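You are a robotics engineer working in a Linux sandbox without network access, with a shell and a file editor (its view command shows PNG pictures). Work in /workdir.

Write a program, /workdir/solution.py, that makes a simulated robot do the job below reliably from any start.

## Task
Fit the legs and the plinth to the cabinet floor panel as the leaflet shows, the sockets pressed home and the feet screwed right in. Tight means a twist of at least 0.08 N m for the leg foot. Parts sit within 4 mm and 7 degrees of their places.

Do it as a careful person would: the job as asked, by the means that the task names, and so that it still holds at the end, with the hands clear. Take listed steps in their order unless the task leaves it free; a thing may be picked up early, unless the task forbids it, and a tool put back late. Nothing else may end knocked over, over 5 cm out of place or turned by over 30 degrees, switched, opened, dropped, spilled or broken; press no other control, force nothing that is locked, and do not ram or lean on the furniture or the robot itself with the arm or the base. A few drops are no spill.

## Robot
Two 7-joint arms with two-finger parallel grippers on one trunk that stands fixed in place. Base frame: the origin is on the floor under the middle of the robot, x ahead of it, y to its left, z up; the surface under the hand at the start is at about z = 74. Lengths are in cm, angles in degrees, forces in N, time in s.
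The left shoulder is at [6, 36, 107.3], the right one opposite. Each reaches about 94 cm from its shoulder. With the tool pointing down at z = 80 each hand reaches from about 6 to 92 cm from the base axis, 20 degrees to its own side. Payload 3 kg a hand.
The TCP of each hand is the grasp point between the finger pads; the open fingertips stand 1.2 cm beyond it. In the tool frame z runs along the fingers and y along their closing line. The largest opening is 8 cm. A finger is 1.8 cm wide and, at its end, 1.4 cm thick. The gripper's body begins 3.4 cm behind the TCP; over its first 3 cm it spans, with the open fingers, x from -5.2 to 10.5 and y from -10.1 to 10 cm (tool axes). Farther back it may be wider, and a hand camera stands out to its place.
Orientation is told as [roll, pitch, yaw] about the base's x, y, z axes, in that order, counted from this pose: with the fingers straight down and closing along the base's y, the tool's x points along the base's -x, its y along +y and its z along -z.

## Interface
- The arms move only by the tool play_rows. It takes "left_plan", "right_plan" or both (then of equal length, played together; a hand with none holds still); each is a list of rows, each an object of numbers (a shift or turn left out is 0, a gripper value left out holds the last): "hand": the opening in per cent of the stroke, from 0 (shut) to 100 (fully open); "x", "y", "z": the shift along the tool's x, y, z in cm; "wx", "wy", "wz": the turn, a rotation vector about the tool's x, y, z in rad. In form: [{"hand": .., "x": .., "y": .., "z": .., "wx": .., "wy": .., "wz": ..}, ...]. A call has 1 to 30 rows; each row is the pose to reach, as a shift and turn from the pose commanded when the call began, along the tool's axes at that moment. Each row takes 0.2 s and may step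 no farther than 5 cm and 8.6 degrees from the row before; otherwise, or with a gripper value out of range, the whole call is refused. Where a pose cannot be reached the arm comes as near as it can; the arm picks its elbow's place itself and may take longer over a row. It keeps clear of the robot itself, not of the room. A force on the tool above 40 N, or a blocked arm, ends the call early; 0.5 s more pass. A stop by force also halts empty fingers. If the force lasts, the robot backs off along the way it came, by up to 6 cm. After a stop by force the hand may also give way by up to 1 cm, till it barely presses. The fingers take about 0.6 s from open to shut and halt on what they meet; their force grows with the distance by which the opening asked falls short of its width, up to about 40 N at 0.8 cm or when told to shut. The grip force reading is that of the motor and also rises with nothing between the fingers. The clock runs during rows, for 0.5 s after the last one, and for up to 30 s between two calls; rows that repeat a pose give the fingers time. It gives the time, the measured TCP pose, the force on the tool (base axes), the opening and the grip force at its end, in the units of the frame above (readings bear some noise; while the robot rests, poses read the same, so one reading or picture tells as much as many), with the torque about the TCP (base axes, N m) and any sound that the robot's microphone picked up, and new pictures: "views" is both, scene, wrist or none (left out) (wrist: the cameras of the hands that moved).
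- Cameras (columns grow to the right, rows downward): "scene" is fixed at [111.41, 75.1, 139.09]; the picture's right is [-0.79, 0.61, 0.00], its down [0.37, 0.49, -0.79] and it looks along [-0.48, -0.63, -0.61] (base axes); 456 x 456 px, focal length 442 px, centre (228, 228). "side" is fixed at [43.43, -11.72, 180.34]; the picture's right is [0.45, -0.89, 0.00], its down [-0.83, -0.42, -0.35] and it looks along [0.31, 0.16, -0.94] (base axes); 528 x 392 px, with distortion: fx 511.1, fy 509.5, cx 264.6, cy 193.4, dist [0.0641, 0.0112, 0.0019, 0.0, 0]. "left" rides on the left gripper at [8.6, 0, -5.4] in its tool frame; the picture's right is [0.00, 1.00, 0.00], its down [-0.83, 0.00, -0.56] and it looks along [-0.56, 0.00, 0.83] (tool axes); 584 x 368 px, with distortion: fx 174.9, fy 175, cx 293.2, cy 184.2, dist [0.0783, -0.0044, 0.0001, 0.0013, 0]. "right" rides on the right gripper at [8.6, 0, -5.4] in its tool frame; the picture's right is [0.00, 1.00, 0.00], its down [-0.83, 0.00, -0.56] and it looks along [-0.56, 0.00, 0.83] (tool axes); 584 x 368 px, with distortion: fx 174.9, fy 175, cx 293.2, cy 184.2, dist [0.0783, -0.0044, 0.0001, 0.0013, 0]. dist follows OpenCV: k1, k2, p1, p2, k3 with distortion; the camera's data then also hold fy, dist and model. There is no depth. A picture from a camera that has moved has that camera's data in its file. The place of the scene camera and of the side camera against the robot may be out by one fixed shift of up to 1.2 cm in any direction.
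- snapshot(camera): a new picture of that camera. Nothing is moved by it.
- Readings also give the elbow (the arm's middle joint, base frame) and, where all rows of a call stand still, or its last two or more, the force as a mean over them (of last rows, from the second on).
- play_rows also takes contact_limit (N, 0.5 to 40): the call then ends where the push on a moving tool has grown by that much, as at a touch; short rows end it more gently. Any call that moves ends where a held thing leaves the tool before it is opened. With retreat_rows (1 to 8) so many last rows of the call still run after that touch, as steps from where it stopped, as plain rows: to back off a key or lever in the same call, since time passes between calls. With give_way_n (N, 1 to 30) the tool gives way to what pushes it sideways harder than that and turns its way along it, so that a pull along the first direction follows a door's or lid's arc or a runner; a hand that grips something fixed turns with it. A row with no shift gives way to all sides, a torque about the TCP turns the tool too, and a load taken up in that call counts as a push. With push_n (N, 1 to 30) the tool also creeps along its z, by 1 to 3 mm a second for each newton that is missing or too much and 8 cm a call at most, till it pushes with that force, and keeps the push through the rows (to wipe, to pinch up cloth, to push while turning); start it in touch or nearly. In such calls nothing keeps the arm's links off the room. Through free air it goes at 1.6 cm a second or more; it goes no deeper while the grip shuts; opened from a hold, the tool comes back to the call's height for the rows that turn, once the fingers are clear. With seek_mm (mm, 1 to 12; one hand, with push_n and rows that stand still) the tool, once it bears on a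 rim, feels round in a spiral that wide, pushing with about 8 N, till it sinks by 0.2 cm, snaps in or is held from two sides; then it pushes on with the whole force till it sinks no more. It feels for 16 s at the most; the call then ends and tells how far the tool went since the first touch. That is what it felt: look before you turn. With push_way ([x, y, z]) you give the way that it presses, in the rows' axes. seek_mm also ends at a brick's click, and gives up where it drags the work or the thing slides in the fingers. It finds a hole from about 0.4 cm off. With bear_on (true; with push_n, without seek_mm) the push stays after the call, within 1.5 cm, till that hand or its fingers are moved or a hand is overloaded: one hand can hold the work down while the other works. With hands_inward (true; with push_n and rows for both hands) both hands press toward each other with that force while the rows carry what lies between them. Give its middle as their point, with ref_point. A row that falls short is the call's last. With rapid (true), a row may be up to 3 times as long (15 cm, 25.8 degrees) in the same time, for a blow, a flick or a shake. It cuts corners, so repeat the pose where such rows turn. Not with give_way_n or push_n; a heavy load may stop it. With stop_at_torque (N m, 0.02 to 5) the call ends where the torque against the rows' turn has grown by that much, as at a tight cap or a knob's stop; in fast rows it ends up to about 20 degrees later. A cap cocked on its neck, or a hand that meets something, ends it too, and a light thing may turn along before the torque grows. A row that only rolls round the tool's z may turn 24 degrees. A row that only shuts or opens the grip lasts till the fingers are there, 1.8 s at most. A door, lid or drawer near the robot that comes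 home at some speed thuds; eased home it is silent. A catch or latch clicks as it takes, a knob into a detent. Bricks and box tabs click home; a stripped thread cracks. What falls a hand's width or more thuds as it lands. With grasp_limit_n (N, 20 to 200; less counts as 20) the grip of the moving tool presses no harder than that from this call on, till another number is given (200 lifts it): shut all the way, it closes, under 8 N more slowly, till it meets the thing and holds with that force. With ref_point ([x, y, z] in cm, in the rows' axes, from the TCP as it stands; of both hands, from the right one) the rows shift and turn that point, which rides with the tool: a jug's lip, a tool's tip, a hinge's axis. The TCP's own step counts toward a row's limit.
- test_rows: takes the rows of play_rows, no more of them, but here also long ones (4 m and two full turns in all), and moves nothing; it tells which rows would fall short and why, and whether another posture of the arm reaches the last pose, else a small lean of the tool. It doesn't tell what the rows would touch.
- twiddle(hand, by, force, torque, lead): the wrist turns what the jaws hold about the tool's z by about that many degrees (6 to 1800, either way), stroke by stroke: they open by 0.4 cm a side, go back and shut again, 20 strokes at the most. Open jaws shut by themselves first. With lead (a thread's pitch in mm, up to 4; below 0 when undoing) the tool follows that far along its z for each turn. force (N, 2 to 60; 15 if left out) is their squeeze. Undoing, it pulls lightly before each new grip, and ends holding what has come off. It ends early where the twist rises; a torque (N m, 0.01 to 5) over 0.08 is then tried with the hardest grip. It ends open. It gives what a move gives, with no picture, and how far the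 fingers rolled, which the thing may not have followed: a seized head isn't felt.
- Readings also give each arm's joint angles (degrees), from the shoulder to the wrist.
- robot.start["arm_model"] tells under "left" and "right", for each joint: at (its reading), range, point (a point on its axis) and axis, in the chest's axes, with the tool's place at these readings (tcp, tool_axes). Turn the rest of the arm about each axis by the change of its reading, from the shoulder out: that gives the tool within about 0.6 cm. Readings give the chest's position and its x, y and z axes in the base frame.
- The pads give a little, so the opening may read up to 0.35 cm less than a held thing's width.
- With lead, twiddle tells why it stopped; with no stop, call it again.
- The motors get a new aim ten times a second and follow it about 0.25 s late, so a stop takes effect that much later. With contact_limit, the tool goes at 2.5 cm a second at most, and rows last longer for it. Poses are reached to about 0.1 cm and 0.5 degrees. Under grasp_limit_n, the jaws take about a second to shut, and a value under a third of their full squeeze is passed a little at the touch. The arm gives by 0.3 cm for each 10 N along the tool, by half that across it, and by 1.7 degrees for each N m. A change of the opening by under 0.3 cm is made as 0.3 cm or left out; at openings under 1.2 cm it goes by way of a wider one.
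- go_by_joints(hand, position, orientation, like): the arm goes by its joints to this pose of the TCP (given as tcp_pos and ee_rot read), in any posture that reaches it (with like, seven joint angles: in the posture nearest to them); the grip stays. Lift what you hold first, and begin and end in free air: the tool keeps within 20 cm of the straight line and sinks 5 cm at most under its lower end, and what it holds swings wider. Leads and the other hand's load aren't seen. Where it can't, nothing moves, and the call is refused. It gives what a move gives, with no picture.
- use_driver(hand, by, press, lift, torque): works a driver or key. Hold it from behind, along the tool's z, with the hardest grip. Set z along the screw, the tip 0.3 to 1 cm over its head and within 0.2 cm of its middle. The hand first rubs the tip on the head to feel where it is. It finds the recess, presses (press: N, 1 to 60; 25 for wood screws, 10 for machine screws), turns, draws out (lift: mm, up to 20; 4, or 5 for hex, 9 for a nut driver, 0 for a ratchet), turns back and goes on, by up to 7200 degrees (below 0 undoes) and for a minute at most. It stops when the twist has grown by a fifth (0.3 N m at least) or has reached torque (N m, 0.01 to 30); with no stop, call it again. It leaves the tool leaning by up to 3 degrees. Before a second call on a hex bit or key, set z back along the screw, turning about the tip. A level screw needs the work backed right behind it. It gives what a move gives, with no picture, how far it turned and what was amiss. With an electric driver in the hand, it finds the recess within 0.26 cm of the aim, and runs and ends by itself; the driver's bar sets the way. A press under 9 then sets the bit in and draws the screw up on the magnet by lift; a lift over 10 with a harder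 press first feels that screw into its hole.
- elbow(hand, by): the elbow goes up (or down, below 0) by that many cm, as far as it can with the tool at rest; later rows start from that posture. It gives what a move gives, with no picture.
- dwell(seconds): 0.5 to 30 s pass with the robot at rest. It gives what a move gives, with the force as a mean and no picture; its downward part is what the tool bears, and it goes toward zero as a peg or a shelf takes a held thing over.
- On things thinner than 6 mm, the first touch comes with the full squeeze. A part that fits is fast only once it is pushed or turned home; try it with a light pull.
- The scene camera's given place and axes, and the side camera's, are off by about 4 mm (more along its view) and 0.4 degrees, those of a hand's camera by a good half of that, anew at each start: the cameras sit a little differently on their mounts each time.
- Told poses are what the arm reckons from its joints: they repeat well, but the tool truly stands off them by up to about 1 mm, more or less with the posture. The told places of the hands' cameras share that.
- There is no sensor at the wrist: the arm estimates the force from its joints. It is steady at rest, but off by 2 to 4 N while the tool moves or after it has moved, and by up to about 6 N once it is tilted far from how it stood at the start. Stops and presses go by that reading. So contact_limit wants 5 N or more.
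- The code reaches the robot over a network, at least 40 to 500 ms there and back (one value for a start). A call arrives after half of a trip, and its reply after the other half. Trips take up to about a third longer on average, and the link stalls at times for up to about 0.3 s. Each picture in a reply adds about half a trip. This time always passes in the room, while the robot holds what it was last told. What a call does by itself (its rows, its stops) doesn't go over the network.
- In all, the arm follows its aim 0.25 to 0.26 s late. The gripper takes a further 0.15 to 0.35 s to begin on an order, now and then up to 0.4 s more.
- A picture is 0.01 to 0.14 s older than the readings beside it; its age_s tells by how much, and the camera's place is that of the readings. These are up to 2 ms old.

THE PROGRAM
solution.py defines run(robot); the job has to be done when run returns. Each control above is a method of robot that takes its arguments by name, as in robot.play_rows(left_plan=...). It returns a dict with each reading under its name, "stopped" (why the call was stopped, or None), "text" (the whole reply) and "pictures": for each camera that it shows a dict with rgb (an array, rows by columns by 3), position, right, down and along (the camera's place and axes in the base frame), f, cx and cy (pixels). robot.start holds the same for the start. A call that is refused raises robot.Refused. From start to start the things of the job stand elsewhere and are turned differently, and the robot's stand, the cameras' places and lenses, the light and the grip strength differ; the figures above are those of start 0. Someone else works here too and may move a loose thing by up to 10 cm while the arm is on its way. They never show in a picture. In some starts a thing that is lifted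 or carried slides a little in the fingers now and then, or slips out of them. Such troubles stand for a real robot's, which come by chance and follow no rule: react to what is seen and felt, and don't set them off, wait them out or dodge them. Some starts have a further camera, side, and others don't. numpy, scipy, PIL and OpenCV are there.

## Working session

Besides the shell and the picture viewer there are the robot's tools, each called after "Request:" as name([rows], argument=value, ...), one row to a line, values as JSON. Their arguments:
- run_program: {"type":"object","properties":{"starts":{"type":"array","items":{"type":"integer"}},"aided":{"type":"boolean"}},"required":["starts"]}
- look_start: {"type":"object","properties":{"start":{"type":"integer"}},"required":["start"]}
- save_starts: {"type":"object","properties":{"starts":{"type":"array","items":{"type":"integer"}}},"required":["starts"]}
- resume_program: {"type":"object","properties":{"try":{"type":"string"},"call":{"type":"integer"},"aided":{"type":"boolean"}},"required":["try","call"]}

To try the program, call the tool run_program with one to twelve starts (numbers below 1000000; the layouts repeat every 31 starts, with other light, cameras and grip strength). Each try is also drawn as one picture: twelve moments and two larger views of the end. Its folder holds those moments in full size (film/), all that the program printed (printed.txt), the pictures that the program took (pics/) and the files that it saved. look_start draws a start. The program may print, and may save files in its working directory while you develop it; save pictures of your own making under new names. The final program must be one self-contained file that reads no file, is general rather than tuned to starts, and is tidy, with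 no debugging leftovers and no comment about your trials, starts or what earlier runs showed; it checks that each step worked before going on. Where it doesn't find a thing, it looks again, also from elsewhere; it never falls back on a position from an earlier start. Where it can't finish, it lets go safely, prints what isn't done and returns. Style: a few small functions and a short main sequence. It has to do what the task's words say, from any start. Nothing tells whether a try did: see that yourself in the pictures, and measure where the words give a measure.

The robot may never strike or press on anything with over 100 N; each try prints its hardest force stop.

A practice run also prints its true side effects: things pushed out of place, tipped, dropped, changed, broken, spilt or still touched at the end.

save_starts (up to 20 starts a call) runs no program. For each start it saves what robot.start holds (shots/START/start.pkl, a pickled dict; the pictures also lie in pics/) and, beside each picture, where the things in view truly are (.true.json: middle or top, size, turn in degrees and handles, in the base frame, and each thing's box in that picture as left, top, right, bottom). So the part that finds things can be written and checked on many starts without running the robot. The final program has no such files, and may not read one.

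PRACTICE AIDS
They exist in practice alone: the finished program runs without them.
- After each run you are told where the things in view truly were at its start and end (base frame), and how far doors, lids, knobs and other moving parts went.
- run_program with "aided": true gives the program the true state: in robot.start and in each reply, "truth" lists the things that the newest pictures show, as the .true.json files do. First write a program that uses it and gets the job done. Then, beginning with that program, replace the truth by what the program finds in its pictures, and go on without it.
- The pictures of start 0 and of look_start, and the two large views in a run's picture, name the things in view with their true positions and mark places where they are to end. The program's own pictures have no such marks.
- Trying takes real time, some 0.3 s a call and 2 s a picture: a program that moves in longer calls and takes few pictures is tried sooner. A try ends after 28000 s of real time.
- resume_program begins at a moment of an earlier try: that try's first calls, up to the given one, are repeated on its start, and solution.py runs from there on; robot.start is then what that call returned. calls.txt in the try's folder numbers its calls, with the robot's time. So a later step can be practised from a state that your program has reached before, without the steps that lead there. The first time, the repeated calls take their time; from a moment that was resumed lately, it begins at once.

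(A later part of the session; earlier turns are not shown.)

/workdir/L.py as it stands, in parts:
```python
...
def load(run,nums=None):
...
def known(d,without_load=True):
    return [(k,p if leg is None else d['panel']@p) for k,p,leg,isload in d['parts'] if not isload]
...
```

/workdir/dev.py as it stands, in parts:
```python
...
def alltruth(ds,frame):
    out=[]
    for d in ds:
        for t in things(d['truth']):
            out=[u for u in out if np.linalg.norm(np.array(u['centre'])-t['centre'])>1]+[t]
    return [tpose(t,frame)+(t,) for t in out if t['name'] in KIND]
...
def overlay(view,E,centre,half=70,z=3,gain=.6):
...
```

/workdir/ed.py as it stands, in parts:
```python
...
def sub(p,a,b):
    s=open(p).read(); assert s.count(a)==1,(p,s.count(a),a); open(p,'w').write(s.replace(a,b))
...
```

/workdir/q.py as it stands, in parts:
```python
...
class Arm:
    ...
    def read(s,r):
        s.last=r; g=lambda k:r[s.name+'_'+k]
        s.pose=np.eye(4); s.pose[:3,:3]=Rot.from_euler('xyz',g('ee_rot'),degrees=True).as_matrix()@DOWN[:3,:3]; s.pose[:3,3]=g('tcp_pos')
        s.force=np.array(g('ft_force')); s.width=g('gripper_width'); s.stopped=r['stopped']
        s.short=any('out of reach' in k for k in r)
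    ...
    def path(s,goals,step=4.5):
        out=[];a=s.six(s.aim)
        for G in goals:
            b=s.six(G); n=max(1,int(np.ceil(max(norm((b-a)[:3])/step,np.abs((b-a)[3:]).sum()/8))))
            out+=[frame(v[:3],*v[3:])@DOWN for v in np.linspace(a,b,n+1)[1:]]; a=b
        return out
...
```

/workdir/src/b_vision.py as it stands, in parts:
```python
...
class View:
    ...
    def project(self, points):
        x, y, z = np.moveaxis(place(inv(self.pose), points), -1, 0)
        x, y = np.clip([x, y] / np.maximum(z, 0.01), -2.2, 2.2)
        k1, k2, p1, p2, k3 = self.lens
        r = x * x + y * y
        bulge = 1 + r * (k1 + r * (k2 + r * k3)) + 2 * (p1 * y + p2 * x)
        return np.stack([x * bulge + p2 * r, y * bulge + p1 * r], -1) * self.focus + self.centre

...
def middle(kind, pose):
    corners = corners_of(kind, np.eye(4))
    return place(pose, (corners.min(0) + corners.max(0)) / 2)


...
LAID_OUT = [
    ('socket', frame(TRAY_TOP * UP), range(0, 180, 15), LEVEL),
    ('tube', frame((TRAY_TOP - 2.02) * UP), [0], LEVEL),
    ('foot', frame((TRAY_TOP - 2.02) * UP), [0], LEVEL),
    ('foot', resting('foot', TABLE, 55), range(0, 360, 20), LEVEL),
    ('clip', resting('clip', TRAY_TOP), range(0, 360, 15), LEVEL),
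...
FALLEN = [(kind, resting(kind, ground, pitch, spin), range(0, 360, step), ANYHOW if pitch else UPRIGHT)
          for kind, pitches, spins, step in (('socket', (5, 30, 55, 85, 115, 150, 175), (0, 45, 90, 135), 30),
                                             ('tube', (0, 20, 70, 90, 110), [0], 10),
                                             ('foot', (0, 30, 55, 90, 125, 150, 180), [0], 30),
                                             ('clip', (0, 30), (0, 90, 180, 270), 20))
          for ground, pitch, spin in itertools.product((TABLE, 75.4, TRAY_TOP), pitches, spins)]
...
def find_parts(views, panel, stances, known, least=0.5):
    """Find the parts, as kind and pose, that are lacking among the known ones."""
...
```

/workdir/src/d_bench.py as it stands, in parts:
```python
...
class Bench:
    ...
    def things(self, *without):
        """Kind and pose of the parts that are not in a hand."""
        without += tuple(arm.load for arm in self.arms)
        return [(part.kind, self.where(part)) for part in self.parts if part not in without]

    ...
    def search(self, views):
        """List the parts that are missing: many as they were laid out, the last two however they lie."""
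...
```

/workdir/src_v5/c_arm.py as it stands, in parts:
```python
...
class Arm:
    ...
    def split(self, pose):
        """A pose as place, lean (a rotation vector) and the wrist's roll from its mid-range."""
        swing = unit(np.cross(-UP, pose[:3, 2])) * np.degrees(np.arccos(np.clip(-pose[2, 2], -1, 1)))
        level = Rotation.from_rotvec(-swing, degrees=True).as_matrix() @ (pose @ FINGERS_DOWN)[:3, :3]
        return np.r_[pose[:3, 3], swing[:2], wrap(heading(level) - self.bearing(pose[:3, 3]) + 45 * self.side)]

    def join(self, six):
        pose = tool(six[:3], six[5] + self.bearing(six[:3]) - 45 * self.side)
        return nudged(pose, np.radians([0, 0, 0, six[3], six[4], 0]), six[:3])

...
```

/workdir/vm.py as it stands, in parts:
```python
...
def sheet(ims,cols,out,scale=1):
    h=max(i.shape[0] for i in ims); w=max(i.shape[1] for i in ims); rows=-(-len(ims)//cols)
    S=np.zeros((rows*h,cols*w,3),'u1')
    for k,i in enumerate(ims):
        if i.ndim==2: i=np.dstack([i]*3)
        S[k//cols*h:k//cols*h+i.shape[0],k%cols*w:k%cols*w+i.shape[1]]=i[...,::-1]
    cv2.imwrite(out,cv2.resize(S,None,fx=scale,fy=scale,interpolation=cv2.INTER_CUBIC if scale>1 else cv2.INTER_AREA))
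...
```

```bash
cd /workdir; cat devlog.py xf.py xe.py xt.py L.py h11.py; cat lg.sh lr.sh lt.sh mk.sh ed.py
```

```text
# ---- development only: keep every picture with the truth, log the steps
import pickle as _pickle, sys as _sys, traceback as _tb
np.set_printoptions(precision=2,suppress=True,linewidth=200)
_LOG=[]; _F=open('log.txt','w'); _T=open('truth.txt','w'); _S={'truth':[],'t':0,'n':0}
_KIND={'leg socket':'socket','leg tube':'tube','plinth clip':'clip','leg foot':'foot','plinth':'plinth','cabinet floor panel':'panel'}
_MID={'socket':(0,0,.75),'tube':(0,0,5.8),'clip':(.86,0,.7),'foot':(0,0,1.75),'plinth':(-.45,0,7.25),'panel':(0,0,-.9)}
def _log(*a): print(f"{_S['t']:.0f}s #{_S['n']}",*a,file=_F,flush=True)
def _truth(r):
    t=r.get('truth'); t=(t['things'] if isinstance(t,dict) else t)
    if t:
        _S['truth']=t; print(_S['n'],_S['t'],[(_KIND.get(x['name']),x['centre'],x['yaw'],x['tilt']) for x in t],file=_T,flush=True)
def _err(kind,pose):
    c=place(pose,np.array(_MID[kind],float)); T=[t for t in _S['truth'] if _KIND.get(t['name'])==kind]
    if not T: return ''
    t=min(T,key=lambda t:norm(t['centre']-c)); per={'socket':180,'tube':60,'foot':1e-9}.get(kind,360)
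    return f"err{c-t['centre']} yaw{wrap(heading(pose)-t['yaw']-90,per):.1f} lean{lean(pose):.1f}/{t['tilt']}"
class _Spy:
    def __init__(s,r): s._r=r; s.start=r.start; s.Refused=r.Refused
    def __getattr__(s,name):
        def call(**k):
            r=getattr(s._r,name)(**k); _S['n']+=1; _S['t']=r.get('time_s',_S['t']); _truth(r)
            extra={a:b for a,b in r.items() if 'joints allow' not in a and 'stops so' not in a and not a.startswith(('left_','right_','chest','time_s','text','pictures','stopped','truth','taken','every row'))}
            if r['stopped'] or extra or 'push_n' in k or _sys._getframe(2).f_code.co_name=='grip':
                h=k.get('hand') or ('left' if 'left_plan' in k else 'right')
                _log('   ',_sys._getframe(2).f_code.co_name.replace('<genexpr>','go'),{a:b for a,b in k.items() if a not in('left_plan','right_plan','push_way','hand')},r.get(h+'_tcp_pos'),'F',r.get(h+'_ft_force'),'w',r.get(h+'_gripper_width'),(r['stopped'] or '').replace('the force on the tool changed by as much as was asked','dF').replace('stopped in ','').replace('the force on the tool','F')[:42],str(extra)[:420] if extra else '')
            return r
        return call
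def _look(self):
    r=self.robot.snapshot(camera=self.name); p=dict(r['pictures'][self.name]); v=View(p,self.camera)
    p['rgb']=cv2.imencode('.png',p['rgb'])[1]
    tag=_sys._getframe(1).f_code.co_name.strip('<>'); _LOG.append(0); b=_S.get('bench')
    _pickle.dump(dict(tag=tag,hand=self.name,pic=p,pose=self.pose,width=self.width,truth=r.get('truth'),mount=self.camera.mount,white=self.camera.white,time=_S['t'],
        load=self.load and self.load.kind,held=self.held,panel=b.panel,parts=[(q.kind,q.pose,q.leg,q is self.load) for q in b.parts]),open(f'v{len(_LOG):03d}_{tag}.pkl','wb'))
    return v
Arm.look=_look
def _wrap(owner,name,after):
    f=getattr(owner,name) if owner else globals()[name]
    def g(*a,**k):
        try: r=f(*a,**k)
        except Upset as e:
            if not hasattr(e,'told'): e.told=1; _log('UPSET',e,' <- '.join(f.name for f in _tb.extract_tb(e.__traceback__)[::-1] if f.name!='g'))
            raise
        m=after(r,*a)
        if m: _log(name,m)
        return r
    setattr(owner,name,g) if owner else globals().__setitem__(name,g)
def _near(arm): return ' '.join(f"{_KIND.get(t['name'])}{np.array(t['centre'])}y{t['yaw']:.0f}t{t['tilt']}" for t in _S['truth'] if _KIND.get(t['name']) and norm((t['centre']-arm.pose[:3,3])[:2])<3.5)
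_wrap(Bench,'__init__',lambda r,b,*a:_S.update(bench=b))
_wrap(Bench,'find_panel',lambda r,b,*a:_err('panel',b.panel))
_wrap(Bench,'refind_panel',lambda r,b,*a:_err('panel',b.panel))
_wrap(Bench,'follow_panel',lambda r,b,*a:f'v{len(_LOG)} q{r:.2f} '+_err('panel',b.panel))
_wrap(Bench,'search',lambda r,b,*a:f'v{len(_LOG)} missing {b.missing()} '+' '.join(f'{p.kind}{middle(p.kind,p.pose).round(1)}'+(f'L{np.degrees(np.arccos(p.pose[2,2])):.0f}' if p.pose[2,2]<.996 else '') for p in b.parts if p.leg is None))
_wrap(Bench,'sight',lambda r,b,part,*a:f'v{len(_LOG)} moved {r:.2f} '+_err(part.kind,b.where(part)))
_wrap(Bench,'sits',lambda r,b,part,*a:(part.leg is not None or r<.7) and f'v{len(_LOG)} {part.kind} {part.leg} q{r:.2f} '+_err(part.kind,b.where(part)))
_wrap(Bench,'inspect',lambda r,b,arm,part:f'{r} {part.kind} {part.leg} '+_near(arm))
_wrap(None,'next_move',lambda r,b,*a:'none' if r.cost==np.inf else f'{r.part.kind} {b.where(r.part)[:3,3]} -> leg {r.leg} {r.arm.name} tilt {lean(r.grasp):.0f} cost {r.cost:.1f}')
_wrap(None,'turning_move',lambda r,b,*a:f'{r[0].name} pick lean {lean(r[1].pose@r[2]):.0f} grip {r[3]} to {r[4][:3,3]} over {lean(r[4]):.0f} lean {lean(r[4]@r[2]):.0f}')
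_wrap(None,'pull_needed',lambda r,*a:r and f'{r}')
_wrap(None,'check_load',lambda r,b,arm,*a:f'v{len(_LOG)} {arm.load.kind} q{r:.2f} w{arm.width} '+_err(arm.load.kind,arm.pose@arm.held))
_wrap(None,'check_plinth',lambda r,arm,*a:f'v{len(_LOG)} w{arm.width} '+_err('plinth',arm.pose@arm.held))
def _toff():
    T=_S['truth']; P=[t for t in T if _KIND.get(t['name'])=='panel']; L=[t for t in T if t['name']=='plinth']; S=[t['centre'] for t in T if _KIND.get(t['name']) in('socket','tube','foot') and P and t['centre'][0]>P[0]['centre'][0]]
    if not(P and L): return ''
    w=frame(yaw=P[0]['yaw']+90)[:3,1]
    return f"true {w@(np.array(L[0]['centre'])-P[0]['centre']):.2f} by legs({len(S)}) {w@(np.array(L[0]['centre'])-np.mean(S,0)):.2f} clips {[t['yaw']-P[0]['yaw'] for t in T if _KIND.get(t['name'])=='clip']}"
_wrap(Bench,'plinth_offset',lambda r,*a:f'v{len(_LOG)} {r:.2f} '+_toff())
_wrap(Bench,'askew',lambda r,*a:f'{r}')
_wrap(None,'sink',lambda r,arm,o,*a:f'h{r:.2f} off{(arm.pose-o)[:2,3]}')
_wrap(None,'feel_way',lambda r,*a:f'h{r:.2f}')
_wrap(Bench,'travel',lambda r,b,arm,g,*a:(_S.get('joints') or g is arm.rest) and f"{arm.name} {g[:3,3]} {arm.reply[arm.name+'_joint angles']}")
_wrap(None,'assemble',lambda r,*a:'done')
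_wrap(None,'put_back',lambda r,b,arm:_near(arm))
_run=run
def run(robot):
    try: _run(_Spy(robot))
    except Exception as e: _log('CRASH',repr(e),' <- '.join(f'{f.name}:{f.lineno}' for f in _tb.extract_tb(e.__traceback__)[::-1] if f.name!='g')); print('CRASH',repr(e)[:200])
    _F.close()


# ---- dev: let one clip and one foot go during the carry
_rng=None; _todo={}; _line_up=line_up
LEAFLET.pop('plinth'); FINISHERS.pop('foot')
def line_up(bench,arm,leg):
    global _rng
    if not _rng:
        _rng=np.random.default_rng(int(abs(bench.panel[0,3])*1000)); _todo.update(clip=int(_rng.integers(1,3)),foot=int(_rng.integers(1,5)))
    kind=arm.load.kind; _todo[kind]=_todo.get(kind,0)-1
    if _todo[kind]==0:
        turn=seat_rater(bench,arm,kind,leg)(inv(arm.held))[1]
        goal=arm.leant(raised(bench.panel@seat(kind,leg,0)@frame(yaw=turn)@inv(arm.held),17))
        st={'n':0}
        def play(poses,width=None,**o):
            rows=arm.rows(poses,0); st['n']+=1
            if st['n']==1:
                k=int(_rng.integers(len(poses)//4,max(len(poses)-2,len(poses)//4+1))); _log('drop',kind,k,len(poses),poses[k][:3,3])
                for r in rows[arm.name+'_plan'][k:k+4]: r['hand']=min((arm.width+1)/.08,100)
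            arm.note(arm.robot.play_rows(**rows)); return True
        arm.play=play; bench.travel(arm,goal); del arm.play; arm.grip(0)
    return _line_up(bench,arm,leg)
_run2=run
def run(robot):
    import io
    with contextlib.redirect_stdout(io.StringIO()) as o: _run2(robot)
    print(o.getvalue().strip().split('\n')[-1])


# ---- dev: let sockets go during the carry, then recover with the normal program; sockets only
_rng=None; _drops=[3]; _line_up=line_up
for _k in ('tube','clip','foot','plinth'): LEAFLET.pop(_k)
def line_up(bench,arm,leg):
    global _rng
    _rng=_rng or np.random.default_rng(int(abs(bench.panel[0,3])*1000))
    if _drops[0] and arm.load.pose[2,2]>.999 and arm.load.pose[2,3]>76.3:
        _drops[0]-=1; kind=arm.load.kind
        turn=seat_rater(bench,arm,kind,leg)(inv(arm.held))[1]
        goal=arm.leant(raised(bench.panel@seat(kind,leg,0)@frame(yaw=turn)@inv(arm.held),KINDS[kind].entry+KINDS[kind].hover))
        real=arm.play; st={'n':0}
        def play(poses,width=None,**o):
            rows=arm.rows(poses,0); st['n']+=1
            if st['n']==1:
                k=int(_rng.integers(0,max(len(poses)-1,1))); _log('drop',k,len(poses),poses[k][:3,3])
                for r in rows[arm.name+'_plan'][k:k+4]: r['hand']=(arm.width+1)/.08
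            arm.note(arm.robot.play_rows(**rows)); return True
        arm.play=play; bench.travel(arm,goal); del arm.play; arm.grip(0)
    return _line_up(bench,arm,leg)


# ---- dev: trouble with tubes: a wrong aim, a put-back, a drop
_rng=None; _todo=['aim','back','ok','drop']; _line_up=line_up
for _k in ('clip','foot','plinth'): LEAFLET.pop(_k)
def line_up(bench,arm,leg):
    global _rng
    _rng=_rng or np.random.default_rng(int(abs(bench.panel[0,3])*1000))
    what=_todo.pop(0) if _todo and arm.load.kind=='tube' else 'ok'
    if what=='back': _log('drop: forced put-back'); raise Upset('forced')
    if what=='drop':
        kind='tube'; turn=seat_rater(bench,arm,kind,leg)(inv(arm.held))[1]
        goal=arm.leant(raised(bench.panel@seat(kind,leg,0)@frame(yaw=turn)@inv(arm.held),16))
        st={'n':0}
        def play(poses,width=None,**o):
            rows=arm.rows(poses,0); st['n']+=1
            if st['n']==1:
                k=int(_rng.integers(0,max(len(poses)-1,1))); _log('drop',k,len(poses),poses[k][:3,3])
                for r in rows[arm.name+'_plan'][k:k+4]: r['hand']=(arm.width+1)/.08
            arm.note(arm.robot.play_rows(**rows)); return True
        arm.play=play; bench.travel(arm,goal); del arm.play; arm.grip(0)
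    o=_line_up(bench,arm,leg)
    if what=='aim':
        e=_rng.choice([-1,1])*_rng.uniform(.5,.8); _log('drop: aim off by',e); o=shifted(o,e*unit(o[:3,0]*(1,1,0)))
    return o
_wrap(None,'hop_in',lambda r,*a:f'drop {r}')
"""load pictures logged by devlog"""
from dev import *
exec(src('a','b','c','d','e','f'))
def load(run,nums=None):
    fs=sorted(glob.glob(f'/workdir/runs/{run}/v*_*.pkl')); last={}
    out=[]
    for f in fs:
        n=int(f.split('/')[-1][1:4]); d=pickle.load(open(f,'rb')); last[d['hand']]=(d['mount'],d['white'])
        if nums is None or n in nums:
            d=rd(f); d['n']=n; out.append(d)
    cams={}
    for h,(m,w) in last.items(): cams[h]=Camera(); cams[h].mount=m; cams[h].white=w
    for d in out: d['view']=View(d['pic'],cams[d['hand']])
    return out
def known(d,without_load=True):
    return [(k,p if leg is None else d['panel']@p) for k,p,leg,isload in d['parts'] if not isload]
def fingers(d): return [('finger', d['pose'] @ frame(yaw=yaw) @ frame((0, d['width'] / 2, 0))) for yaw in (0, 180)]
def true_near(d,kind,at):
    T=[tpose(t,frame)[1:]+(t,) for t in things(d['truth']) if KIND.get(t['name'])==kind]
    return min(T,key=lambda x:norm(x[0][:3,3]-at))
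"""rebuild the bench at a logged view"""
from L import *
class Fake:
    def __init__(s,st): s.start=st
def bench_at(run,n,layout,survey=range(1,18)):
    B=Bench(Fake(pickle.load(open(f'shots/{layout}/start.pkl','rb')))); d=load(run,[n])[0]
    ds=load(run,survey); B.panel=ds[-1]['panel']; B.map_ground([x['view'] for x in ds]); B.panel=d['panel']
    for k,p,leg,l in d['parts']:
        q=Part(k,p); q.leg=leg; B.parts.append(q)
    return B,d
if __name__=='__main__':
  ims=[]
  for run,n,lay in (('024_start12',80,12),('024_start10',93,10)):
    B,d=bench_at(run,n,lay); H=B.heights(.3)
    ims.append(cv2.resize(np.clip((H-73)*25,0,255).astype('u1'),None,fx=2,fy=2,interpolation=0))
    print(run,B.panel[:3,3],[(p.leg) for p in B.parts if p.kind=='foot'])
    for leg in range(4):
        if B.fitted('foot',leg): continue
        for arm in B.arms:
            at=seat_rater(B,arm,'foot',leg); G=[(g,at(g)[0]) for g,c in grasps('foot')]
            print(' leg',leg,arm.name,'seat ok',sum(c<np.inf for g,c in G),end=' ')
            for p in B.parts:
                if p.kind=='foot' and p.leg is None:
                    r=rater(B,arm,'foot',HOVER,p); print('pick ok',sum(r(p.pose@g)<np.inf for g,c in G),'both',sum(r(p.pose@g)+c<np.inf for g,c in G),end=' ')
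            print()
  sheet(ims,2,'o.png',1)
#!/bin/bash
# short log: lg.sh run [regex]
grep -E "${2:-drop|UPSET|search|next_move|turning|put_back|check_load|CRASH|inspect}" runs/$1/log.txt | python3 -c "
import sys,re
for l in sys.stdin:
    l=l.rstrip()
    if ' search ' in l: l=re.sub(r' (tube|foot|clip|plinth)\[[^]]*\](L\d+)?','',l) if '$3'=='' else l
    l=re.sub(r' +',' ',l).replace('[ ','[').replace(' ]',']'); l=re.sub(r' <-.*','',l)
    print(l[:170])"
#!/bin/bash
# lr.sh run kind: recovery log
grep -E "drop|UPSET|turning|CRASH|next_move $2|search|above 40|F over" runs/$1/log.txt | python3 -c "
import sys,re
last=[]
for l in sys.stdin:
    l=l.rstrip(); l=re.sub(r' +',' ',l).replace('[ ','[').replace(' ]',']'); l=re.sub(r' <-.*','',l); l=re.sub(r'^\d+s ','',l)
    if ' search ' in l: l=re.sub(r' (?!$2)(tube|foot|clip|plinth|socket)\[[^]]*\](L\d+)?','',l)
    l=l.replace('np.float64','').replace('did not get there: stopped in','').replace('was found that a hand can bring to its place turning_move','')
    k=re.sub(r'#\d+|v\d+|\.\d','',l)
    if k not in last[-3:]: print(l[:150])
    last.append(k)"
#!/bin/bash
# lt.sh run from to : log between two call numbers
awk -v a=$2 -v b=$3 '{n=substr($2,2)+0} n>=a&&n<=b' runs/$1/log.txt | grep -vE "${4:-travel|sits|refind_panel|follow_panel.*q(0\.[89]|1)| go \{.contact}" | sed -E "s/ +/ /g; s/\[ /[/g; s/the commanded pos.*//; s/\(left hand\)|\(right hand\)//; s/'push_n': /p/; s/'stop_at_torque': //; s/^[0-9]+s //; s/ <-.*//" | cut -c1-${5:-135}
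#!/bin/bash
# mk.sh [extra files]: solution.py = src/* + extras
cd /workdir; python3 - "$@" <<'PY'
import sys,glob
open('solution.py','w').write('\n\n'.join(open(f).read() for f in sorted(glob.glob('src/*.py')))+''.join(open(f).read() for f in sys.argv[1:]))
PY
python3 -m py_compile solution.py && wc -l solution.py
import re
def sub(p,a,b):
    s=open(p).read(); assert s.count(a)==1,(p,s.count(a),a); open(p,'w').write(s.replace(a,b))
def fn(p,name,new):
    """replace a whole function or method"""
    s=open(p).read(); m=re.search(rf'^( *)def {name}\(.*?(?=\n+^\1(?:def |@|class |[A-Za-z#])|\n+^(?:def |class |[A-Z#])|\n*\Z)',s,re.S|re.M); assert m,name
    if not new: s=s[:m.start()]+s[m.end():].lstrip('\n')
    else: s=s[:m.start()]+new.strip('\n')+s[m.end():]
    open(p,'w').write(s)
g,v,c,b,e,f=[f'/workdir/src/{n}.py' for n in('a_geometry','b_vision','c_arm','d_bench','e_plan','f_steps')]; d='/workdir/devlog.py'
```

```bash
cd /workdir; cp -r src src_v6
cat dev.py vm.py; for s in 372 375 378 379 383 392; do echo "== $s"; ./lr.sh 032_start$s '(clip|tube)' | tail -n +1 | grep -vE "search.*missing 0" | cut -c1-140 | head -24; done
```

```text
"""offline helpers"""
import glob,pickle,sys,time
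from vm import rd,sheet
import numpy as np
np.set_printoptions(precision=2,suppress=True,linewidth=190)
def src(*names):
    return '\n\n'.join(open(f).read() for n in names for f in sorted(glob.glob(f'/workdir/src/{n}_*.py')))
KIND={'leg socket':'socket','leg tube':'tube','plinth clip':'clip','leg foot':'foot','plinth':'plinth','cabinet floor panel':'panel'}
MID={'socket':(0,0,.75),'tube':(0,0,5.8),'clip':(.86,0,.7),'foot':(0,0,1.75),'plinth':(-.45,0,7.25),'panel':(0,0,-.9)}
def things(T): return (T['things'] if isinstance(T,dict) else T) or []
def tpose(t,frame):
    k=KIND[t['name']]; return k,frame(t['centre'],t['yaw']+90)@frame(-np.array(MID[k]))
def alltruth(ds,frame):
    out=[]
    for d in ds:
        for t in things(d['truth']):
            out=[u for u in out if np.linalg.norm(np.array(u['centre'])-t['centre'])>1]+[t]
    return [tpose(t,frame)+(t,) for t in out if t['name'] in KIND]
import cv2
def overlay(view,E,centre,half=70,z=3,gain=.6):
    u=view.project(np.array(centre,float)); x0,y0=(u-half).astype(int)
    im=(np.clip(view.rgb*gain,0,1)**.7*255).astype('u1')
    im=cv2.warpAffine(im,np.array([[z,0,-x0*z],[0,z,-y0*z]],float),(2*half*z,2*half*z),flags=cv2.INTER_CUBIC)
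    for p,n,o,px,st in E:
        for a,b,s in zip(view.project(p),view.project(p+n*o[:,None]),st):
            cv2.circle(im,tuple(((a-[x0,y0])*z).round().astype(int)),1,(255,0,0),-1)
            if s>.5: cv2.circle(im,tuple(((b-[x0,y0])*z).round().astype(int)),1,(0,255,0),-1)
    return im
import sys,pickle,cv2,numpy as np
def rd(f):
    d=pickle.load(open(f,'rb')); p=d['pic']
    if p['rgb'].ndim<3: p['rgb']=cv2.imdecode(p['rgb'],1)
    return d
def sheet(ims,cols,out,scale=1):
    h=max(i.shape[0] for i in ims); w=max(i.shape[1] for i in ims); rows=-(-len(ims)//cols)
    S=np.zeros((rows*h,cols*w,3),'u1')
    for k,i in enumerate(ims):
        if i.ndim==2: i=np.dstack([i]*3)
        S[k//cols*h:k//cols*h+i.shape[0],k%cols*w:k%cols*w+i.shape[1]]=i[...,::-1]
    cv2.imwrite(out,cv2.resize(S,None,fx=scale,fy=scale,interpolation=cv2.INTER_CUBIC if scale>1 else cv2.INTER_AREA))
if __name__=='__main__':
    sheet([rd(f)['pic']['rgb'] for f in sys.argv[4:]],int(sys.argv[3]),sys.argv[1],float(sys.argv[2]))
== 372
#189 UPSET a socket did not go into its place put_on
#258 next_move tube [84.31 -25.68 74.37] -> leg 2 right tilt 0 cost 2.0
#283 next_move tube [58.98 18.85 76.2] -> leg 0 left tilt 0 cost 0.0
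#304 next_move tube [83.23 -31.61 74.37] -> leg 1 right tilt 12 cost 0.7
#336 next_move tube [85.4 -19.78 74.37] -> leg 2 right tilt 12 cost 0.8
#361 next_move tube [86.49 -13.88 74.37] -> leg 3 right tilt 12 cost 1.1
#384 next_move clip [81.97 35.06 76.4] -> leg 1 left tilt 8 cost 3.8
#404 next_move clip [80.34 43.91 76.4] -> leg 0 left tilt 8 cost 1.9
#413 drop clip 6 9 [78.37 27.94 93.64]
#417 UPSET a clip has slipped out of the jaws line_up
#458 UPSET no clip 
== 375
#144 next_move tube [83.11 -23.53 74.38] -> leg 2 right tilt 0 cost 2.1
#158 UPSET the right hand  row 14 (right hand): the held thing left the tool must_go
#197 turning_move left pick lean 0 grip (0.5, (4.0)) to [72.43 14.7 77.39] over 90 lean 1
#213 UPSET a tube lay badly and had to be turned over fit_parts
#252 next_move tube [83.15 -29.5 74.38] -> leg 3 right tilt 0 cost 2.0
#278 next_move tube [59.02 2.6 76.2] -> leg 0 left tilt 0 cost 0.0
#298 next_move tube [83.12 -17.51 74.38] -> leg 1 right tilt 12 cost 0.8
#324 next_move tube [83.13 -11.49 74.38] -> leg 2 right tilt 12 cost 0.8
#351 turning_move right pick lean 0 grip (0.5, (4.5)) to [64.34 -36.29 75.6] over 90 lean 6
#355 UPSET a tube is not where it was sight
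#395 UPSET no tube 
== 378
#58 UPSET the left hand  row 5 (left hand): the held thing left the tool must_go
#97 turning_move left pick lean 10 grip (0.5, (6.0)) to [74.13 9.94 76.99] over 11 lean 10
#110 UPSET a socket lay badly and had to be turned over fit_parts
#149 turning_move left pick lean 20 grip (0.5, (6.0)) to [73.73 9.16 78.13] over 83 lean 50
#153 UPSET a socket is not where it was sight
#242 UPSET the left hand  row 5 (left hand): the held thing left the tool must_go
#348 next_move tube [80.96 -31.46 74.37] -> leg 3 right tilt 0 cost 2.1
#381 next_move tube [59.73 -0.18 76.21] -> leg 0 left tilt 0 cost 0.0
#402 next_move tube [82.21 -25.59 74.38] -> leg 1 right tilt 12 cost 0.7
#426 next_move tube [84.69 -13.83 74.38] -> leg 2 right tilt 12 cost 0.7
#437 UPSET the right hand  row 13 (right hand): the held thing left the tool must_go
#477 next_move tube [88.42 -32.87 74.] -> leg 2 right tilt 12 cost 0.7
#499 UPSET no tube 
#538 turning_move right pick lean 20 grip (0.5, (3.5)) to [55.88 -40.64 75.6] over 90 lean 17
#547 UPSET a tube is not where it was sight
#586 turning_move right pick lean 20 grip (0.5, (3.5)) to [55.83 -40.73 75.59] over 90 lean 11
#605 UPSET a tube lay badly and had to be turned over fit_parts
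== 379
#145 next_move tube [84.22 -27.98 74.37] -> leg 1 right tilt 0 cost 2.1
#170 next_move tube [74.92 0.01 76.21] -> leg 0 left tilt 0 cost 0.0
#191 next_move tube [82.28 -16.12 74.37] -> leg 1 right tilt 0 cost 0.1
#220 next_move tube [83.22 -22.05 74.37] -> leg 2 right tilt 0 cost 0.0
#243 next_move tube [81.27 -10.18 74.38] -> leg 3 right tilt 0 cost 0.6
#270 next_move clip [80.59 30.99 76.41] -> leg 1 left tilt 0 cost 0.6
#291 drop clip 0 2 [75.6 0.39 92.57]
#295 UPSET a clip has slipped out of the jaws line_up
#333 search v83 missing 1 clip[82.3 39.9 77.1]
#362 turning_move left pick lean 0 grip (0.5, (6.0)) to [69.74 37.47 76.4] over 0 lean 0
#380 UPSET a clip lay badly and had to be turned over fit_parts
#433 search v115 missing 1 clip[70.4 37. 77.2]
#462 turning_move left pick lean 0 grip (0.5, (6.0)) to [69.66 37.06 76.4] over 0 lean 0
#475 UPSET the left hand  row 6 (left hand): the held thing left the tool must_go
#530 search v147 missing 1 clip[70.3 37.2 77.2]
#598 turning_move left pick lean 10 grip (0.5, (4.5)) to [65.45 32.88 77.12] over 11 lean 10
#601 UPSET a clip is not where it was sight
#635 search v186 missing 1 clip[70.3 37.2 77.2]
#666 turning_move left pick lean 20 grip (0.5, (6.0)) to [69.66 37.14 76.4] over 0 lean 20
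#684 UPSET a clip lay badly and had to be turned over fit_parts
#737 search v218 missing 1 clip[70.5 37.1 77.2]
#768 turning_move left pick lean 0 grip (0.5, (6.0)) to [69.78 37.54 76.4] over 0 lean 0
#786 UPSET a clip lay badly and had to be turned over fit_parts
#838 turning_move left pick lean 0 grip (0.5, (6.0)) to [69.65 37.12 76.4] over 0 lean 0
== 383
#144 next_move tube [84.59 -30.83 74.38] -> leg 2 right tilt 0 cost 2.1
#175 next_move tube [57.6 15.99 76.21] -> leg 0 left tilt 0 cost 0.0
#195 next_move tube [84.61 -24.84 74.38] -> leg 1 right tilt 0 cost 0.3
#220 next_move tube [84.66 -18.85 74.38] -> leg 2 right tilt 12 cost 0.8
#245 next_move tube [84.71 -12.83 74.38] -> leg 3 right tilt 12 cost 0.7
#267 next_move clip [80.28 29.88 76.41] -> leg 1 left tilt 8 cost 0.8
#287 next_move clip [80.3 38.89 76.4] -> leg 0 left tilt 8 cost 2.0
#296 drop clip 6 9 [77.39 24.26 93.79]
#300 UPSET a clip has slipped out of the jaws line_up
#342 UPSET no clip 
== 392
#147 next_move tube [83.72 -29.39 74.37] -> leg 2 right tilt 0 cost 2.1
#174 next_move tube [57.81 17.67 76.21] -> leg 0 left tilt 0 cost 0.0
#194 next_move tube [83.47 -23.42 74.38] -> leg 1 right tilt 12 cost 0.8
#220 next_move tube [83.4 -17.38 74.37] -> leg 2 right tilt 0 cost 0.5
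#243 next_move tube [83.24 -11.39 74.37] -> leg 3 right tilt 12 cost 0.7
#269 next_move clip [81.49 34.12 76.41] -> leg 1 left tilt 8 cost 0.8
#276 UPSET a clip is not where it was sight
#318 turning_move left pick lean 0 grip (0.5, (6.0)) to [68.22 10.83 75.8] over 0 lean 0
#333 UPSET a clip lay badly and had to be turned over fit_parts
#375 search v97 missing 1 clip[81.9 43.2 77.1]
#440 turning_move left pick lean 0 grip (0.5, (6.0)) to [67.5 9.3 76.16] over 10 lean 10
#458 UPSET a clip lay badly and had to be turned over fit_parts
#513 search v141 missing 2
#598 turning_move right pick lean 0 grip (0.5, (6.5)) to [67.72 9.52 76.59] over 22 lean 10
#603 UPSET a clip is not where it was sight
#655 search v192 missing 2
#740 search v224 missing 1 clip[50.2 19.9 75.3]L32
#740 turning_move left pick lean 10 grip (0.5, (4.5)) to [70.55 37.76 76.81] over 12 lean 20
#743 UPSET a clip is not where it was sight
#794 search v243 missing 2
#832 search v259 missing 1 clip[55.7 -50.2 76.7]L48
#866 turning_move right pick lean 20 grip (0.5, (6.5)) to [68.03 11.03 76.56] over 12 lean 20
#871 UPSET a clip is not where it was sight
#924 search v290 missing 2
```

```bash
cd /workdir; sed -i 's/^    for _ in range(8):\n        try/XX/' src/f_steps.py; for s in 372 375 378 379 383 392; do echo "== $s"; grep -E " search " runs/032_start$s/log.txt | sed -E 's/.*search (v[0-9]+ missing [0-9]+).*/\1/' | tr '\n' ';'; echo; done; ls runs/032_start392 | sed -n 80,112p | tr '\n' ' '; python3 - <<'E'
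from L import *
d=load('032_start392',[90])[0]
for t in things(d['truth'])[:30]:
    if t['name'] in('plinth clip','leg tube'): print({k:v for k,v in t.items() if k not in('box',)})
E
```

```text
== 372
v17 missing 0;v48 missing 0;v101 missing 0;v111 missing 0;v121 missing 0;v131 missing 0;v141 missing 0;v151 missing 0;
== 375
v17 missing 0;v54 missing 0;v71 missing 0;v109 missing 0;v119 missing 0;v129 missing 0;v139 missing 0;v149 missing 0;
== 378
v17 missing 0;v33 missing 0;v49 missing 0;v65 missing 0;v89 missing 0;v134 missing 0;v154 missing 0;v171 missing 0;
== 379
v17 missing 0;v83 missing 1;v95 missing 0;v115 missing 1;v127 missing 0;v147 missing 1;v159 missing 1;v171 missing 0;v186 missing 1;v198 missing 0;v218 missing 1;v230 missing 0;v250 missing 0;v266 missing 0;
== 383
v17 missing 0;v86 missing 0;v96 missing 0;v106 missing 0;v116 missing 0;v126 missing 0;v136 missing 0;v146 missing 0;
== 392
v17 missing 0;v81 missing 0;v97 missing 1;v109 missing 1;v121 missing 0;v141 missing 2;v157 missing 2;v173 missing 0;v192 missing 2;v208 missing 2;v224 missing 1;v243 missing 2;v259 missing 1;v271 missing 0;v290 missing 2;v306 missing 2;v322 missing 1;v341 missing 2;v357 missing 1;v369 missing 0;
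v072_look_from.pkl v073_look_from.pkl v074_look_from.pkl v075_look_from.pkl v076_look_from.pkl v077_look_from.pkl v078_look_from.pkl v079_look_from.pkl v080_look_from.pkl v081_look_from.pkl v082_approach.pkl v083_approach.pkl v084_look_from.pkl v085_look_from.pkl v086_look_from.pkl v087_look_from.pkl v088_look_from.pkl v089_look_from.pkl v090_look_from.pkl v091_look_from.pkl v092_look_from.pkl v093_look_from.pkl v094_look_from.pkl v095_look_from.pkl v096_look_from.pkl v097_look_from.pkl v098_look_from.pkl v099_look_from.pkl v100_look_from.pkl v101_look_from.pkl v102_look_from.pkl v103_look_from.pkl v104_look_from.pkl {'name': 'leg tube', 'centre': [60.1, 0.2, 82.0], 'size': [3.2, 3.2, 11.6], 'yaw': -81.0, 'tilt': 0, 'foot_top_z': [76.2, 87.8]}
{'name': 'leg tube', 'centre': [57.8, 17.7, 82.0], 'size': [3.2, 3.2, 11.6], 'yaw': -81.0, 'tilt': 0, 'foot_top_z': [76.2, 87.8]}
{'name': 'leg tube', 'centre': [77.1, 2.5, 82.0], 'size': [3.2, 3.2, 11.6], 'yaw': -82.0, 'tilt': 0, 'foot_top_z': [76.2, 87.8]}
{'name': 'leg tube', 'centre': [74.9, 19.9, 82.0], 'size': [3.2, 3.2, 11.6], 'yaw': -83.0, 'tilt': 0, 'foot_top_z': [76.2, 87.8]}
{'name': 'plinth clip', 'centre': [81.9, 43.0, 77.1], 'size': [4.1, 5.8, 1.4], 'yaw': -87.0, 'tilt': 0, 'foot_top_z': [76.4, 77.8]}
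{'name': 'plinth clip', 'centre': [67.8, 10.0, 76.5], 'size': [4.1, 5.8, 1.4], 'yaw': 150.0, 'tilt': 0, 'foot_top_z': [75.8, 77.2]}
```

```bash
cd /workdir; cat > h50.py <<'E'
"""collect recovery surveys: run, view numbers, known parts, truly missing parts"""
from L import *
import re,os
cases=[]
for run in sorted(os.listdir('runs')):
    if run<'024' or not os.path.exists(f'runs/{run}/log.txt'): continue
    tags={int(f.split('/')[-1][1:4]):f.split('/')[-1][5:-4] for f in glob.glob(f'runs/{run}/v*_*.pkl')}
    ends=[int(m) for m in re.findall(r' search v(\d+) ',open(f'runs/{run}/log.txt').read())][1:]
    seen=[]; prev=17
    for e in ends:
        ns=[]; n=e
        while n>prev and tags.get(n)=='look_from': ns.insert(0,n); n-=1
        prev=e
        if len(ns)<8: continue
        ds=[pickle.load(open(glob.glob(f'runs/{run}/v{n:03d}_*.pkl')[0],'rb')) for n in ns]
        T=alltruth(ds,frame); d=ds[-1]
        K=[(k,p) for k,p in known(d) if any(t[0]==k and norm(middle(k,p)-t[2]['centre'])<.7 for t in T)]
        M=[(t[0],t[2]['centre'],t[2]['yaw'],t[2]['tilt']) for t in T if t[0]!='panel' and not any(k==t[0] and norm(middle(k,p)-t[2]['centre'])<.7 for k,p in K)]
        key=sorted((m[0],round(m[1][0]),round(m[1][1])) for m in M)
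        if M and key not in seen:
            seen.append(key); cases.append(dict(run=run,ns=ns,known=K,missing=M,panel=d['panel']))
pickle.dump(cases,open('cases.pkl','wb'))
for i,c in enumerate(cases): print(i,c['run'],c['ns'][0],len(c['ns']),len(c['known']),[(m[0],m[1],m[3]) for m in c['missing']])
E
python3 h50.py | sed -E "s/'//g; s/, /,/g; s/_start/_/" | cut -c1-150
```

```text
0 026_1 38 18 14 [(socket,[67.8,29.5,76.9],45)]
1 026_6 55 14 14 [(socket,[63.9,24.5,76.4],114)]
2 027_311 20 14 14 [(clip,[80.1,33.4,77.1],0)]
3 028_328 119 14 14 [(clip,[76.1,15.9,79.1],0)]
4 029_340 61 16 15 [(tube,[63.2,7.6,101.0],28),(tube,[68.6,1.8,101.1],28)]
5 032_378 36 14 14 [(socket,[74.1,8.7,77.6],31)]
6 032_378 121 14 14 [(tube,[56.9,12.8,77.4],90)]
7 032_379 70 14 14 [(clip,[77.8,14.8,76.8],9)]
8 032_392 84 14 14 [(clip,[67.8,10.0,76.5],0)]
9 032_392 124 18 13 [(clip,[67.9,10.2,77.9],0),(clip,[67.6,10.1,76.5],0)]
```

```bash
cd /workdir; python3 - <<'E'
from ed import *
sub('h50.py',"for k,p in known(d) if any","for k,p in known(dict(ds[0],panel=d['panel'])) if any")
sub('h50.py',"T=alltruth(ds,frame); d=ds[-1]","T=alltruth(ds[2:],frame); d=ds[-1]")
E
python3 h50.py | sed -E "s/'//g; s/, /,/g; s/_start/_/" | cut -c1-150
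```

```text
0 024_10 36 14 14 [(socket,[72.4,8.1,77.6],31)]
1 026_1 21 14 14 [(socket,[67.5,29.6,77.0],44)]
2 026_1 38 18 14 [(socket,[63.1,27.5,77.1],29)]
3 026_1 86 18 13 [(socket,[63.9,27.4,76.6],36),(socket,[68.5,28.7,76.7],53)]
4 026_11 21 14 14 [(socket,[67.4,16.0,77.6],180)]
5 026_15 21 14 14 [(socket,[69.1,23.2,76.7],53)]
6 026_15 38 14 14 [(socket,[64.6,26.1,78.2],31)]
7 026_4 38 14 14 [(socket,[62.9,20.3,76.6],34)]
8 026_4 63 14 14 [(socket,[60.1,2.6,77.7],0)]
9 026_6 21 14 14 [(socket,[72.5,31.5,78.2],0)]
10 026_6 55 14 14 [(socket,[63.9,24.5,76.4],114)]
11 026_6 87 14 14 [(socket,[63.3,37.3,78.2],31)]
12 026_8 21 14 14 [(socket,[60.2,17.5,77.7],0)]
13 027_311 20 14 13 [(clip,[80.1,33.4,77.1],0),(socket,[65.3,27.5,76.6],36)]
14 027_311 52 14 14 [(clip,[80.1,33.4,77.1],0)]
15 027_311 100 14 14 [(clip,[79.9,34.1,77.1],0)]
16 027_314 28 14 14 [(socket,[63.4,26.9,78.3],0)]
17 027_314 96 14 14 [(foot,[67.1,-39.2,75.7],0)]
18 027_322 36 14 14 [(socket,[72.2,-1.1,77.6],31)]
19 027_322 52 14 14 [(socket,[64.9,7.9,77.6],31)]
20 027_322 114 14 14 [(foot,[65.6,-35.2,75.8],55)]
21 028_328 39 14 14 [(socket,[75.5,41.2,78.2],0)]
22 028_328 119 14 13 [(clip,[76.1,15.9,79.1],0),(plinth,[76.8,41.5,83.6],0)]
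23 029_337 68 14 14 [(tube,[92.5,-28.9,77.1],106)]
24 029_339 84 14 14 [(foot,[63.8,-35.1,75.8],54)]
25 029_340 61 16 14 [(tube,[83.2,-36.7,76.7],102)]
26 030_17 67 14 14 [(tube,[75.1,-20.9,78.0],90)]
27 030_2 45 14 14 [(socket,[59.5,6.7,77.7],0)]
28 030_2 116 14 14 [(tube,[89.8,-4.6,75.6],90)]
29 030_337 83 14 14 [(tube,[79.6,-11.7,82.2],0)]
30 030_5 69 14 14 [(tube,[79.7,-22.7,78.0],90)]
31 030_9 67 14 14 [(tube,[80.0,-21.0,82.2],0)]
32 031_377 88 14 14 [(foot,[73.5,-38.3,75.7],0)]
33 031_395 88 14 14 [(clip,[79.3,29.9,77.1],0)]
34 032_372 35 14 14 [(socket,[64.7,41.2,78.2],0)]
35 032_372 88 14 14 [(clip,[77.7,26.6,74.7],0)]
36 032_375 41 14 14 [(tube,[69.5,19.0,77.4],90)]
37 032_375 96 14 14 [(tube,[67.6,11.8,77.4],90)]
38 032_378 20 14 14 [(socket,[62.4,16.3,77.6],31)]
39 032_378 36 14 14 [(socket,[74.1,8.7,77.6],31)]
40 032_378 76 14 14 [(socket,[62.6,25.0,77.0],32)]
41 032_378 121 14 14 [(tube,[56.9,12.8,77.4],90)]
42 032_379 70 14 14 [(clip,[77.8,14.8,76.8],9)]
43 032_383 73 14 14 [(clip,[90.0,23.8,74.7],0)]
44 032_392 68 14 14 [(clip,[73.6,38.1,77.1],0)]
45 032_392 98 12 14 [(clip,[67.8,10.0,76.5],0)]
46 032_392 142 16 13 [(clip,[67.9,10.2,77.9],0),(clip,[67.6,10.1,76.5],0)]
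```

```bash
cd /workdir; cat > h51.py <<'E'
"""crops round the missing part in every view of a case"""
from L import *
C=pickle.load(open('cases.pkl','rb')); ims=[]
for i in map(int,sys.argv[1:]):
    c=C[i]; ds=load(c['run'],c['ns']); at=np.array(c['missing'][-1][1]); row=[]
    for d in ds:
        v=d['view']; u=v.project(at)
        if 10<u[0]<574 and 5<u[1]<235: row.append((norm(v.eye-at),overlay(v,[],at,half=40,z=2,gain=.5)))
    row=[r for _,r in sorted(row,key=lambda r:r[0])][:8]; print(i,len(row))
    ims+=row+[np.zeros((160,160,3),'u1')]*(8-len(row))
sheet(ims,8,'o.png',.9)
E
python3 h51.py 42 45 41 37 35 43
```

```text
42 7
45 8
41 4
37 8
35 8
43 8
```

View /workdir/o.png

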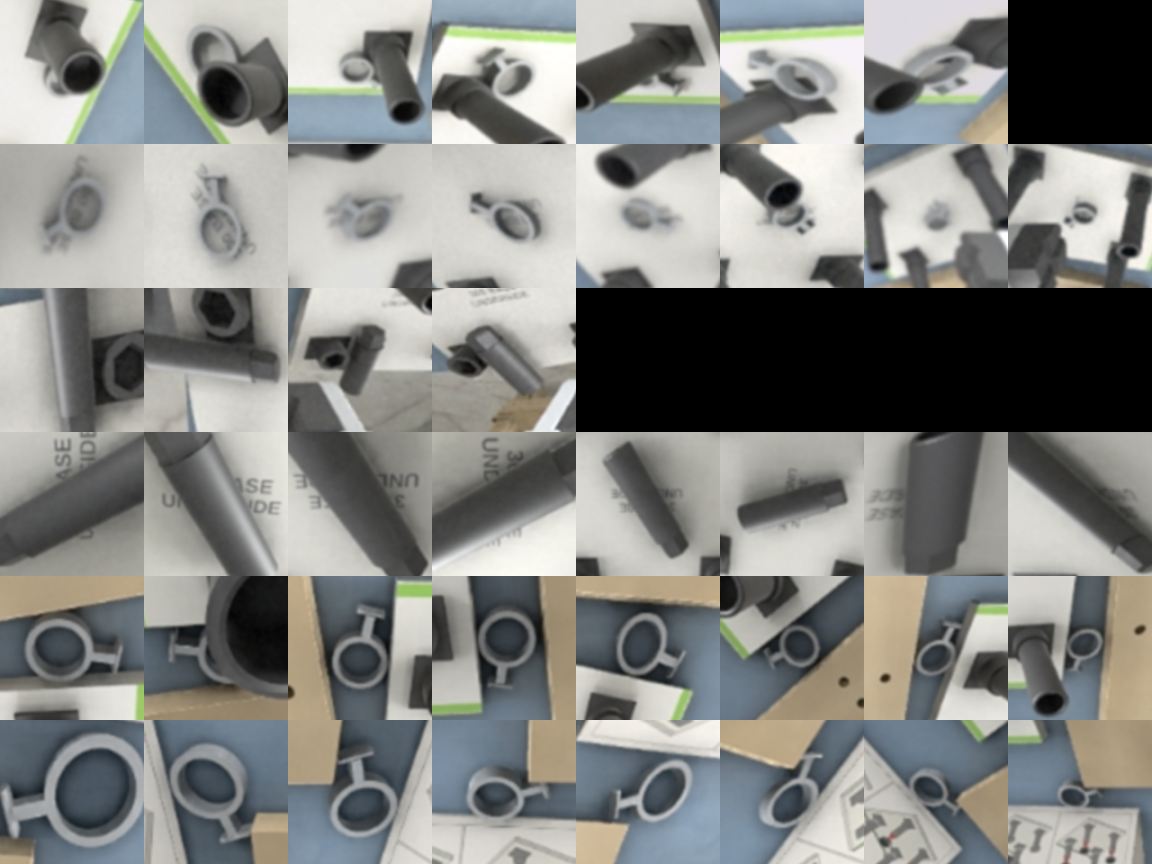

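```bash
cd /workdir; python3 - <<'E'
import glob,re,os
tot=0
for run in sorted(os.listdir('runs')):
    f=f'runs/{run}/log.txt'
    if run<'021' or not os.path.exists(f): continue
    L=open(f).read().split('\n'); kind=None; picks=0; ev=[]; forced=-99
    for i,l in enumerate(L):
        m=re.search(r'next_move (\w+) \[(.*?)\] -> leg (\d)',l)
        if m: kind=m.group(1); picks+=1
        if 'turning_move' in l and 'UPSET' not in l: picks+=1
        if ' drop ' in l: forced=i
        if 'UPSET' in l and ('left the tool' in l or 'slipped' in l or 'has slid' in l) and i-forced>12:
            ev.append(f"{kind}@{picks}:{l.split()[0]}"+('r'+re.search(r'row (\d+)',l).group(1) if 'row ' in l else '')+'/'+(l.split('<-')[1].strip() if '<-' in l else ''))
        if 'UPSET' in l and 'not where it was' in l and i-forced>12: ev.append(f'[{l.split()[4]} moved@{picks}]')
    tot+=1
    if ev: print(run,picks,' '.join(ev)[:200])
print(tot)
E
```

```text
021_start10 1 [socket moved@1] [socket moved@1] [socket moved@1]
021_start16 8 [socket moved@1]
021_start19 1 [socket moved@1] [socket moved@1] [socket moved@1] [socket moved@1] [socket moved@1]
021_start2 7 [socket moved@1]
021_start9 15 [socket moved@1]
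026_start1 7 [socket moved@6]
027_start311 19 [socket moved@5]
027_start314 17 [foot moved@14]
027_start322 18 [panel moved@17]
028_start330 17 socket@1:141sr5/pick
029_start337 9 socket@3:242sr5/pick
030_start2 11 socket@2:273sr8/travel socket@4:457sr3/travel
030_start337 11 socket@3:247sr5/travel
031_start377 17 [foot moved@15]
031_start395 18 socket@4:261sr5/pick clip@12:723sr7/travel
032_start375 11 tube@5:289sr14/travel [tube moved@11]
032_start378 15 socket@1:135sr5/travel [socket moved@3] socket@5:655sr5/travel tube@12:1068sr13/travel [tube moved@14]
032_start379 17 clip@12:1060sr6/travel [clip moved@13]
032_start392 17 [clip moved@10] [clip moved@13] [clip moved@14] [clip moved@15] [clip moved@16] [clip moved@17]
78
```

```bash
cd /workdir; cat > h52.py <<'E'
"""detection on recovery cases: h52.py [case numbers]"""
from L import *
from multiprocessing import Pool
C=pickle.load(open('cases.pkl','rb'))
def show(F,M):
    out=[]
    for k,p in F:
        c=middle(k,p); m=min(M,key=lambda m:norm(c-m[1])); e=norm(c-m[1]); t=np.degrees(np.arccos(np.clip(p[2,2],-1,1)))
        ok=e<.6 and m[0]==k and (abs(t-m[3])<12 or k in('clip','tube') and abs(180-t-m[3])<12)
        out.append(('ok' if ok else 'BAD '+k+str(c.round(0)))+f' e{e:.1f} t{t:.0f}')
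    return '; '.join(out) or 'NONE'
def one(i):
    c=C[i]; ds=load(c['run'],c['ns']); V=[d['view'] for d in ds]; t=time.time()
    far=[d['view'] for d in ds if d['pose'][2,3]>97]
    a=find_parts(far,c['panel'],LAID_OUT+FALLEN,c['known'],.3)
    b=find_parts(V,c['panel'],LAID_OUT+FALLEN,c['known']) if len(V)>len(far) else None
    m=c['missing'][-1]
    return f"{i} {m[0]} t{m[3]} {len(far)}/{len(V)}: {show(a,c['missing'])} | {'' if b is None else show(b,c['missing'])} {time.time()-t:.0f}s"
if __name__=='__main__':
    I=list(map(int,sys.argv[1:])) or [i for i in range(len(C)) if i not in(3,13,22,46)]
    with Pool(2) as p: R=p.map(one,I,1)
    good=[r for r in R if 'BAD' not in r and 'NONE' not in r]
    print(len(good),'good of',len(R)); print('\n'.join(r for r in R if r not in good or sys.argv[1:]))
E
time OMP_NUM_THREADS=1 timeout 570 python3 h52.py
```

```text
real	9m30.012s
user	0m0.563s
sys	0m0.083s
```

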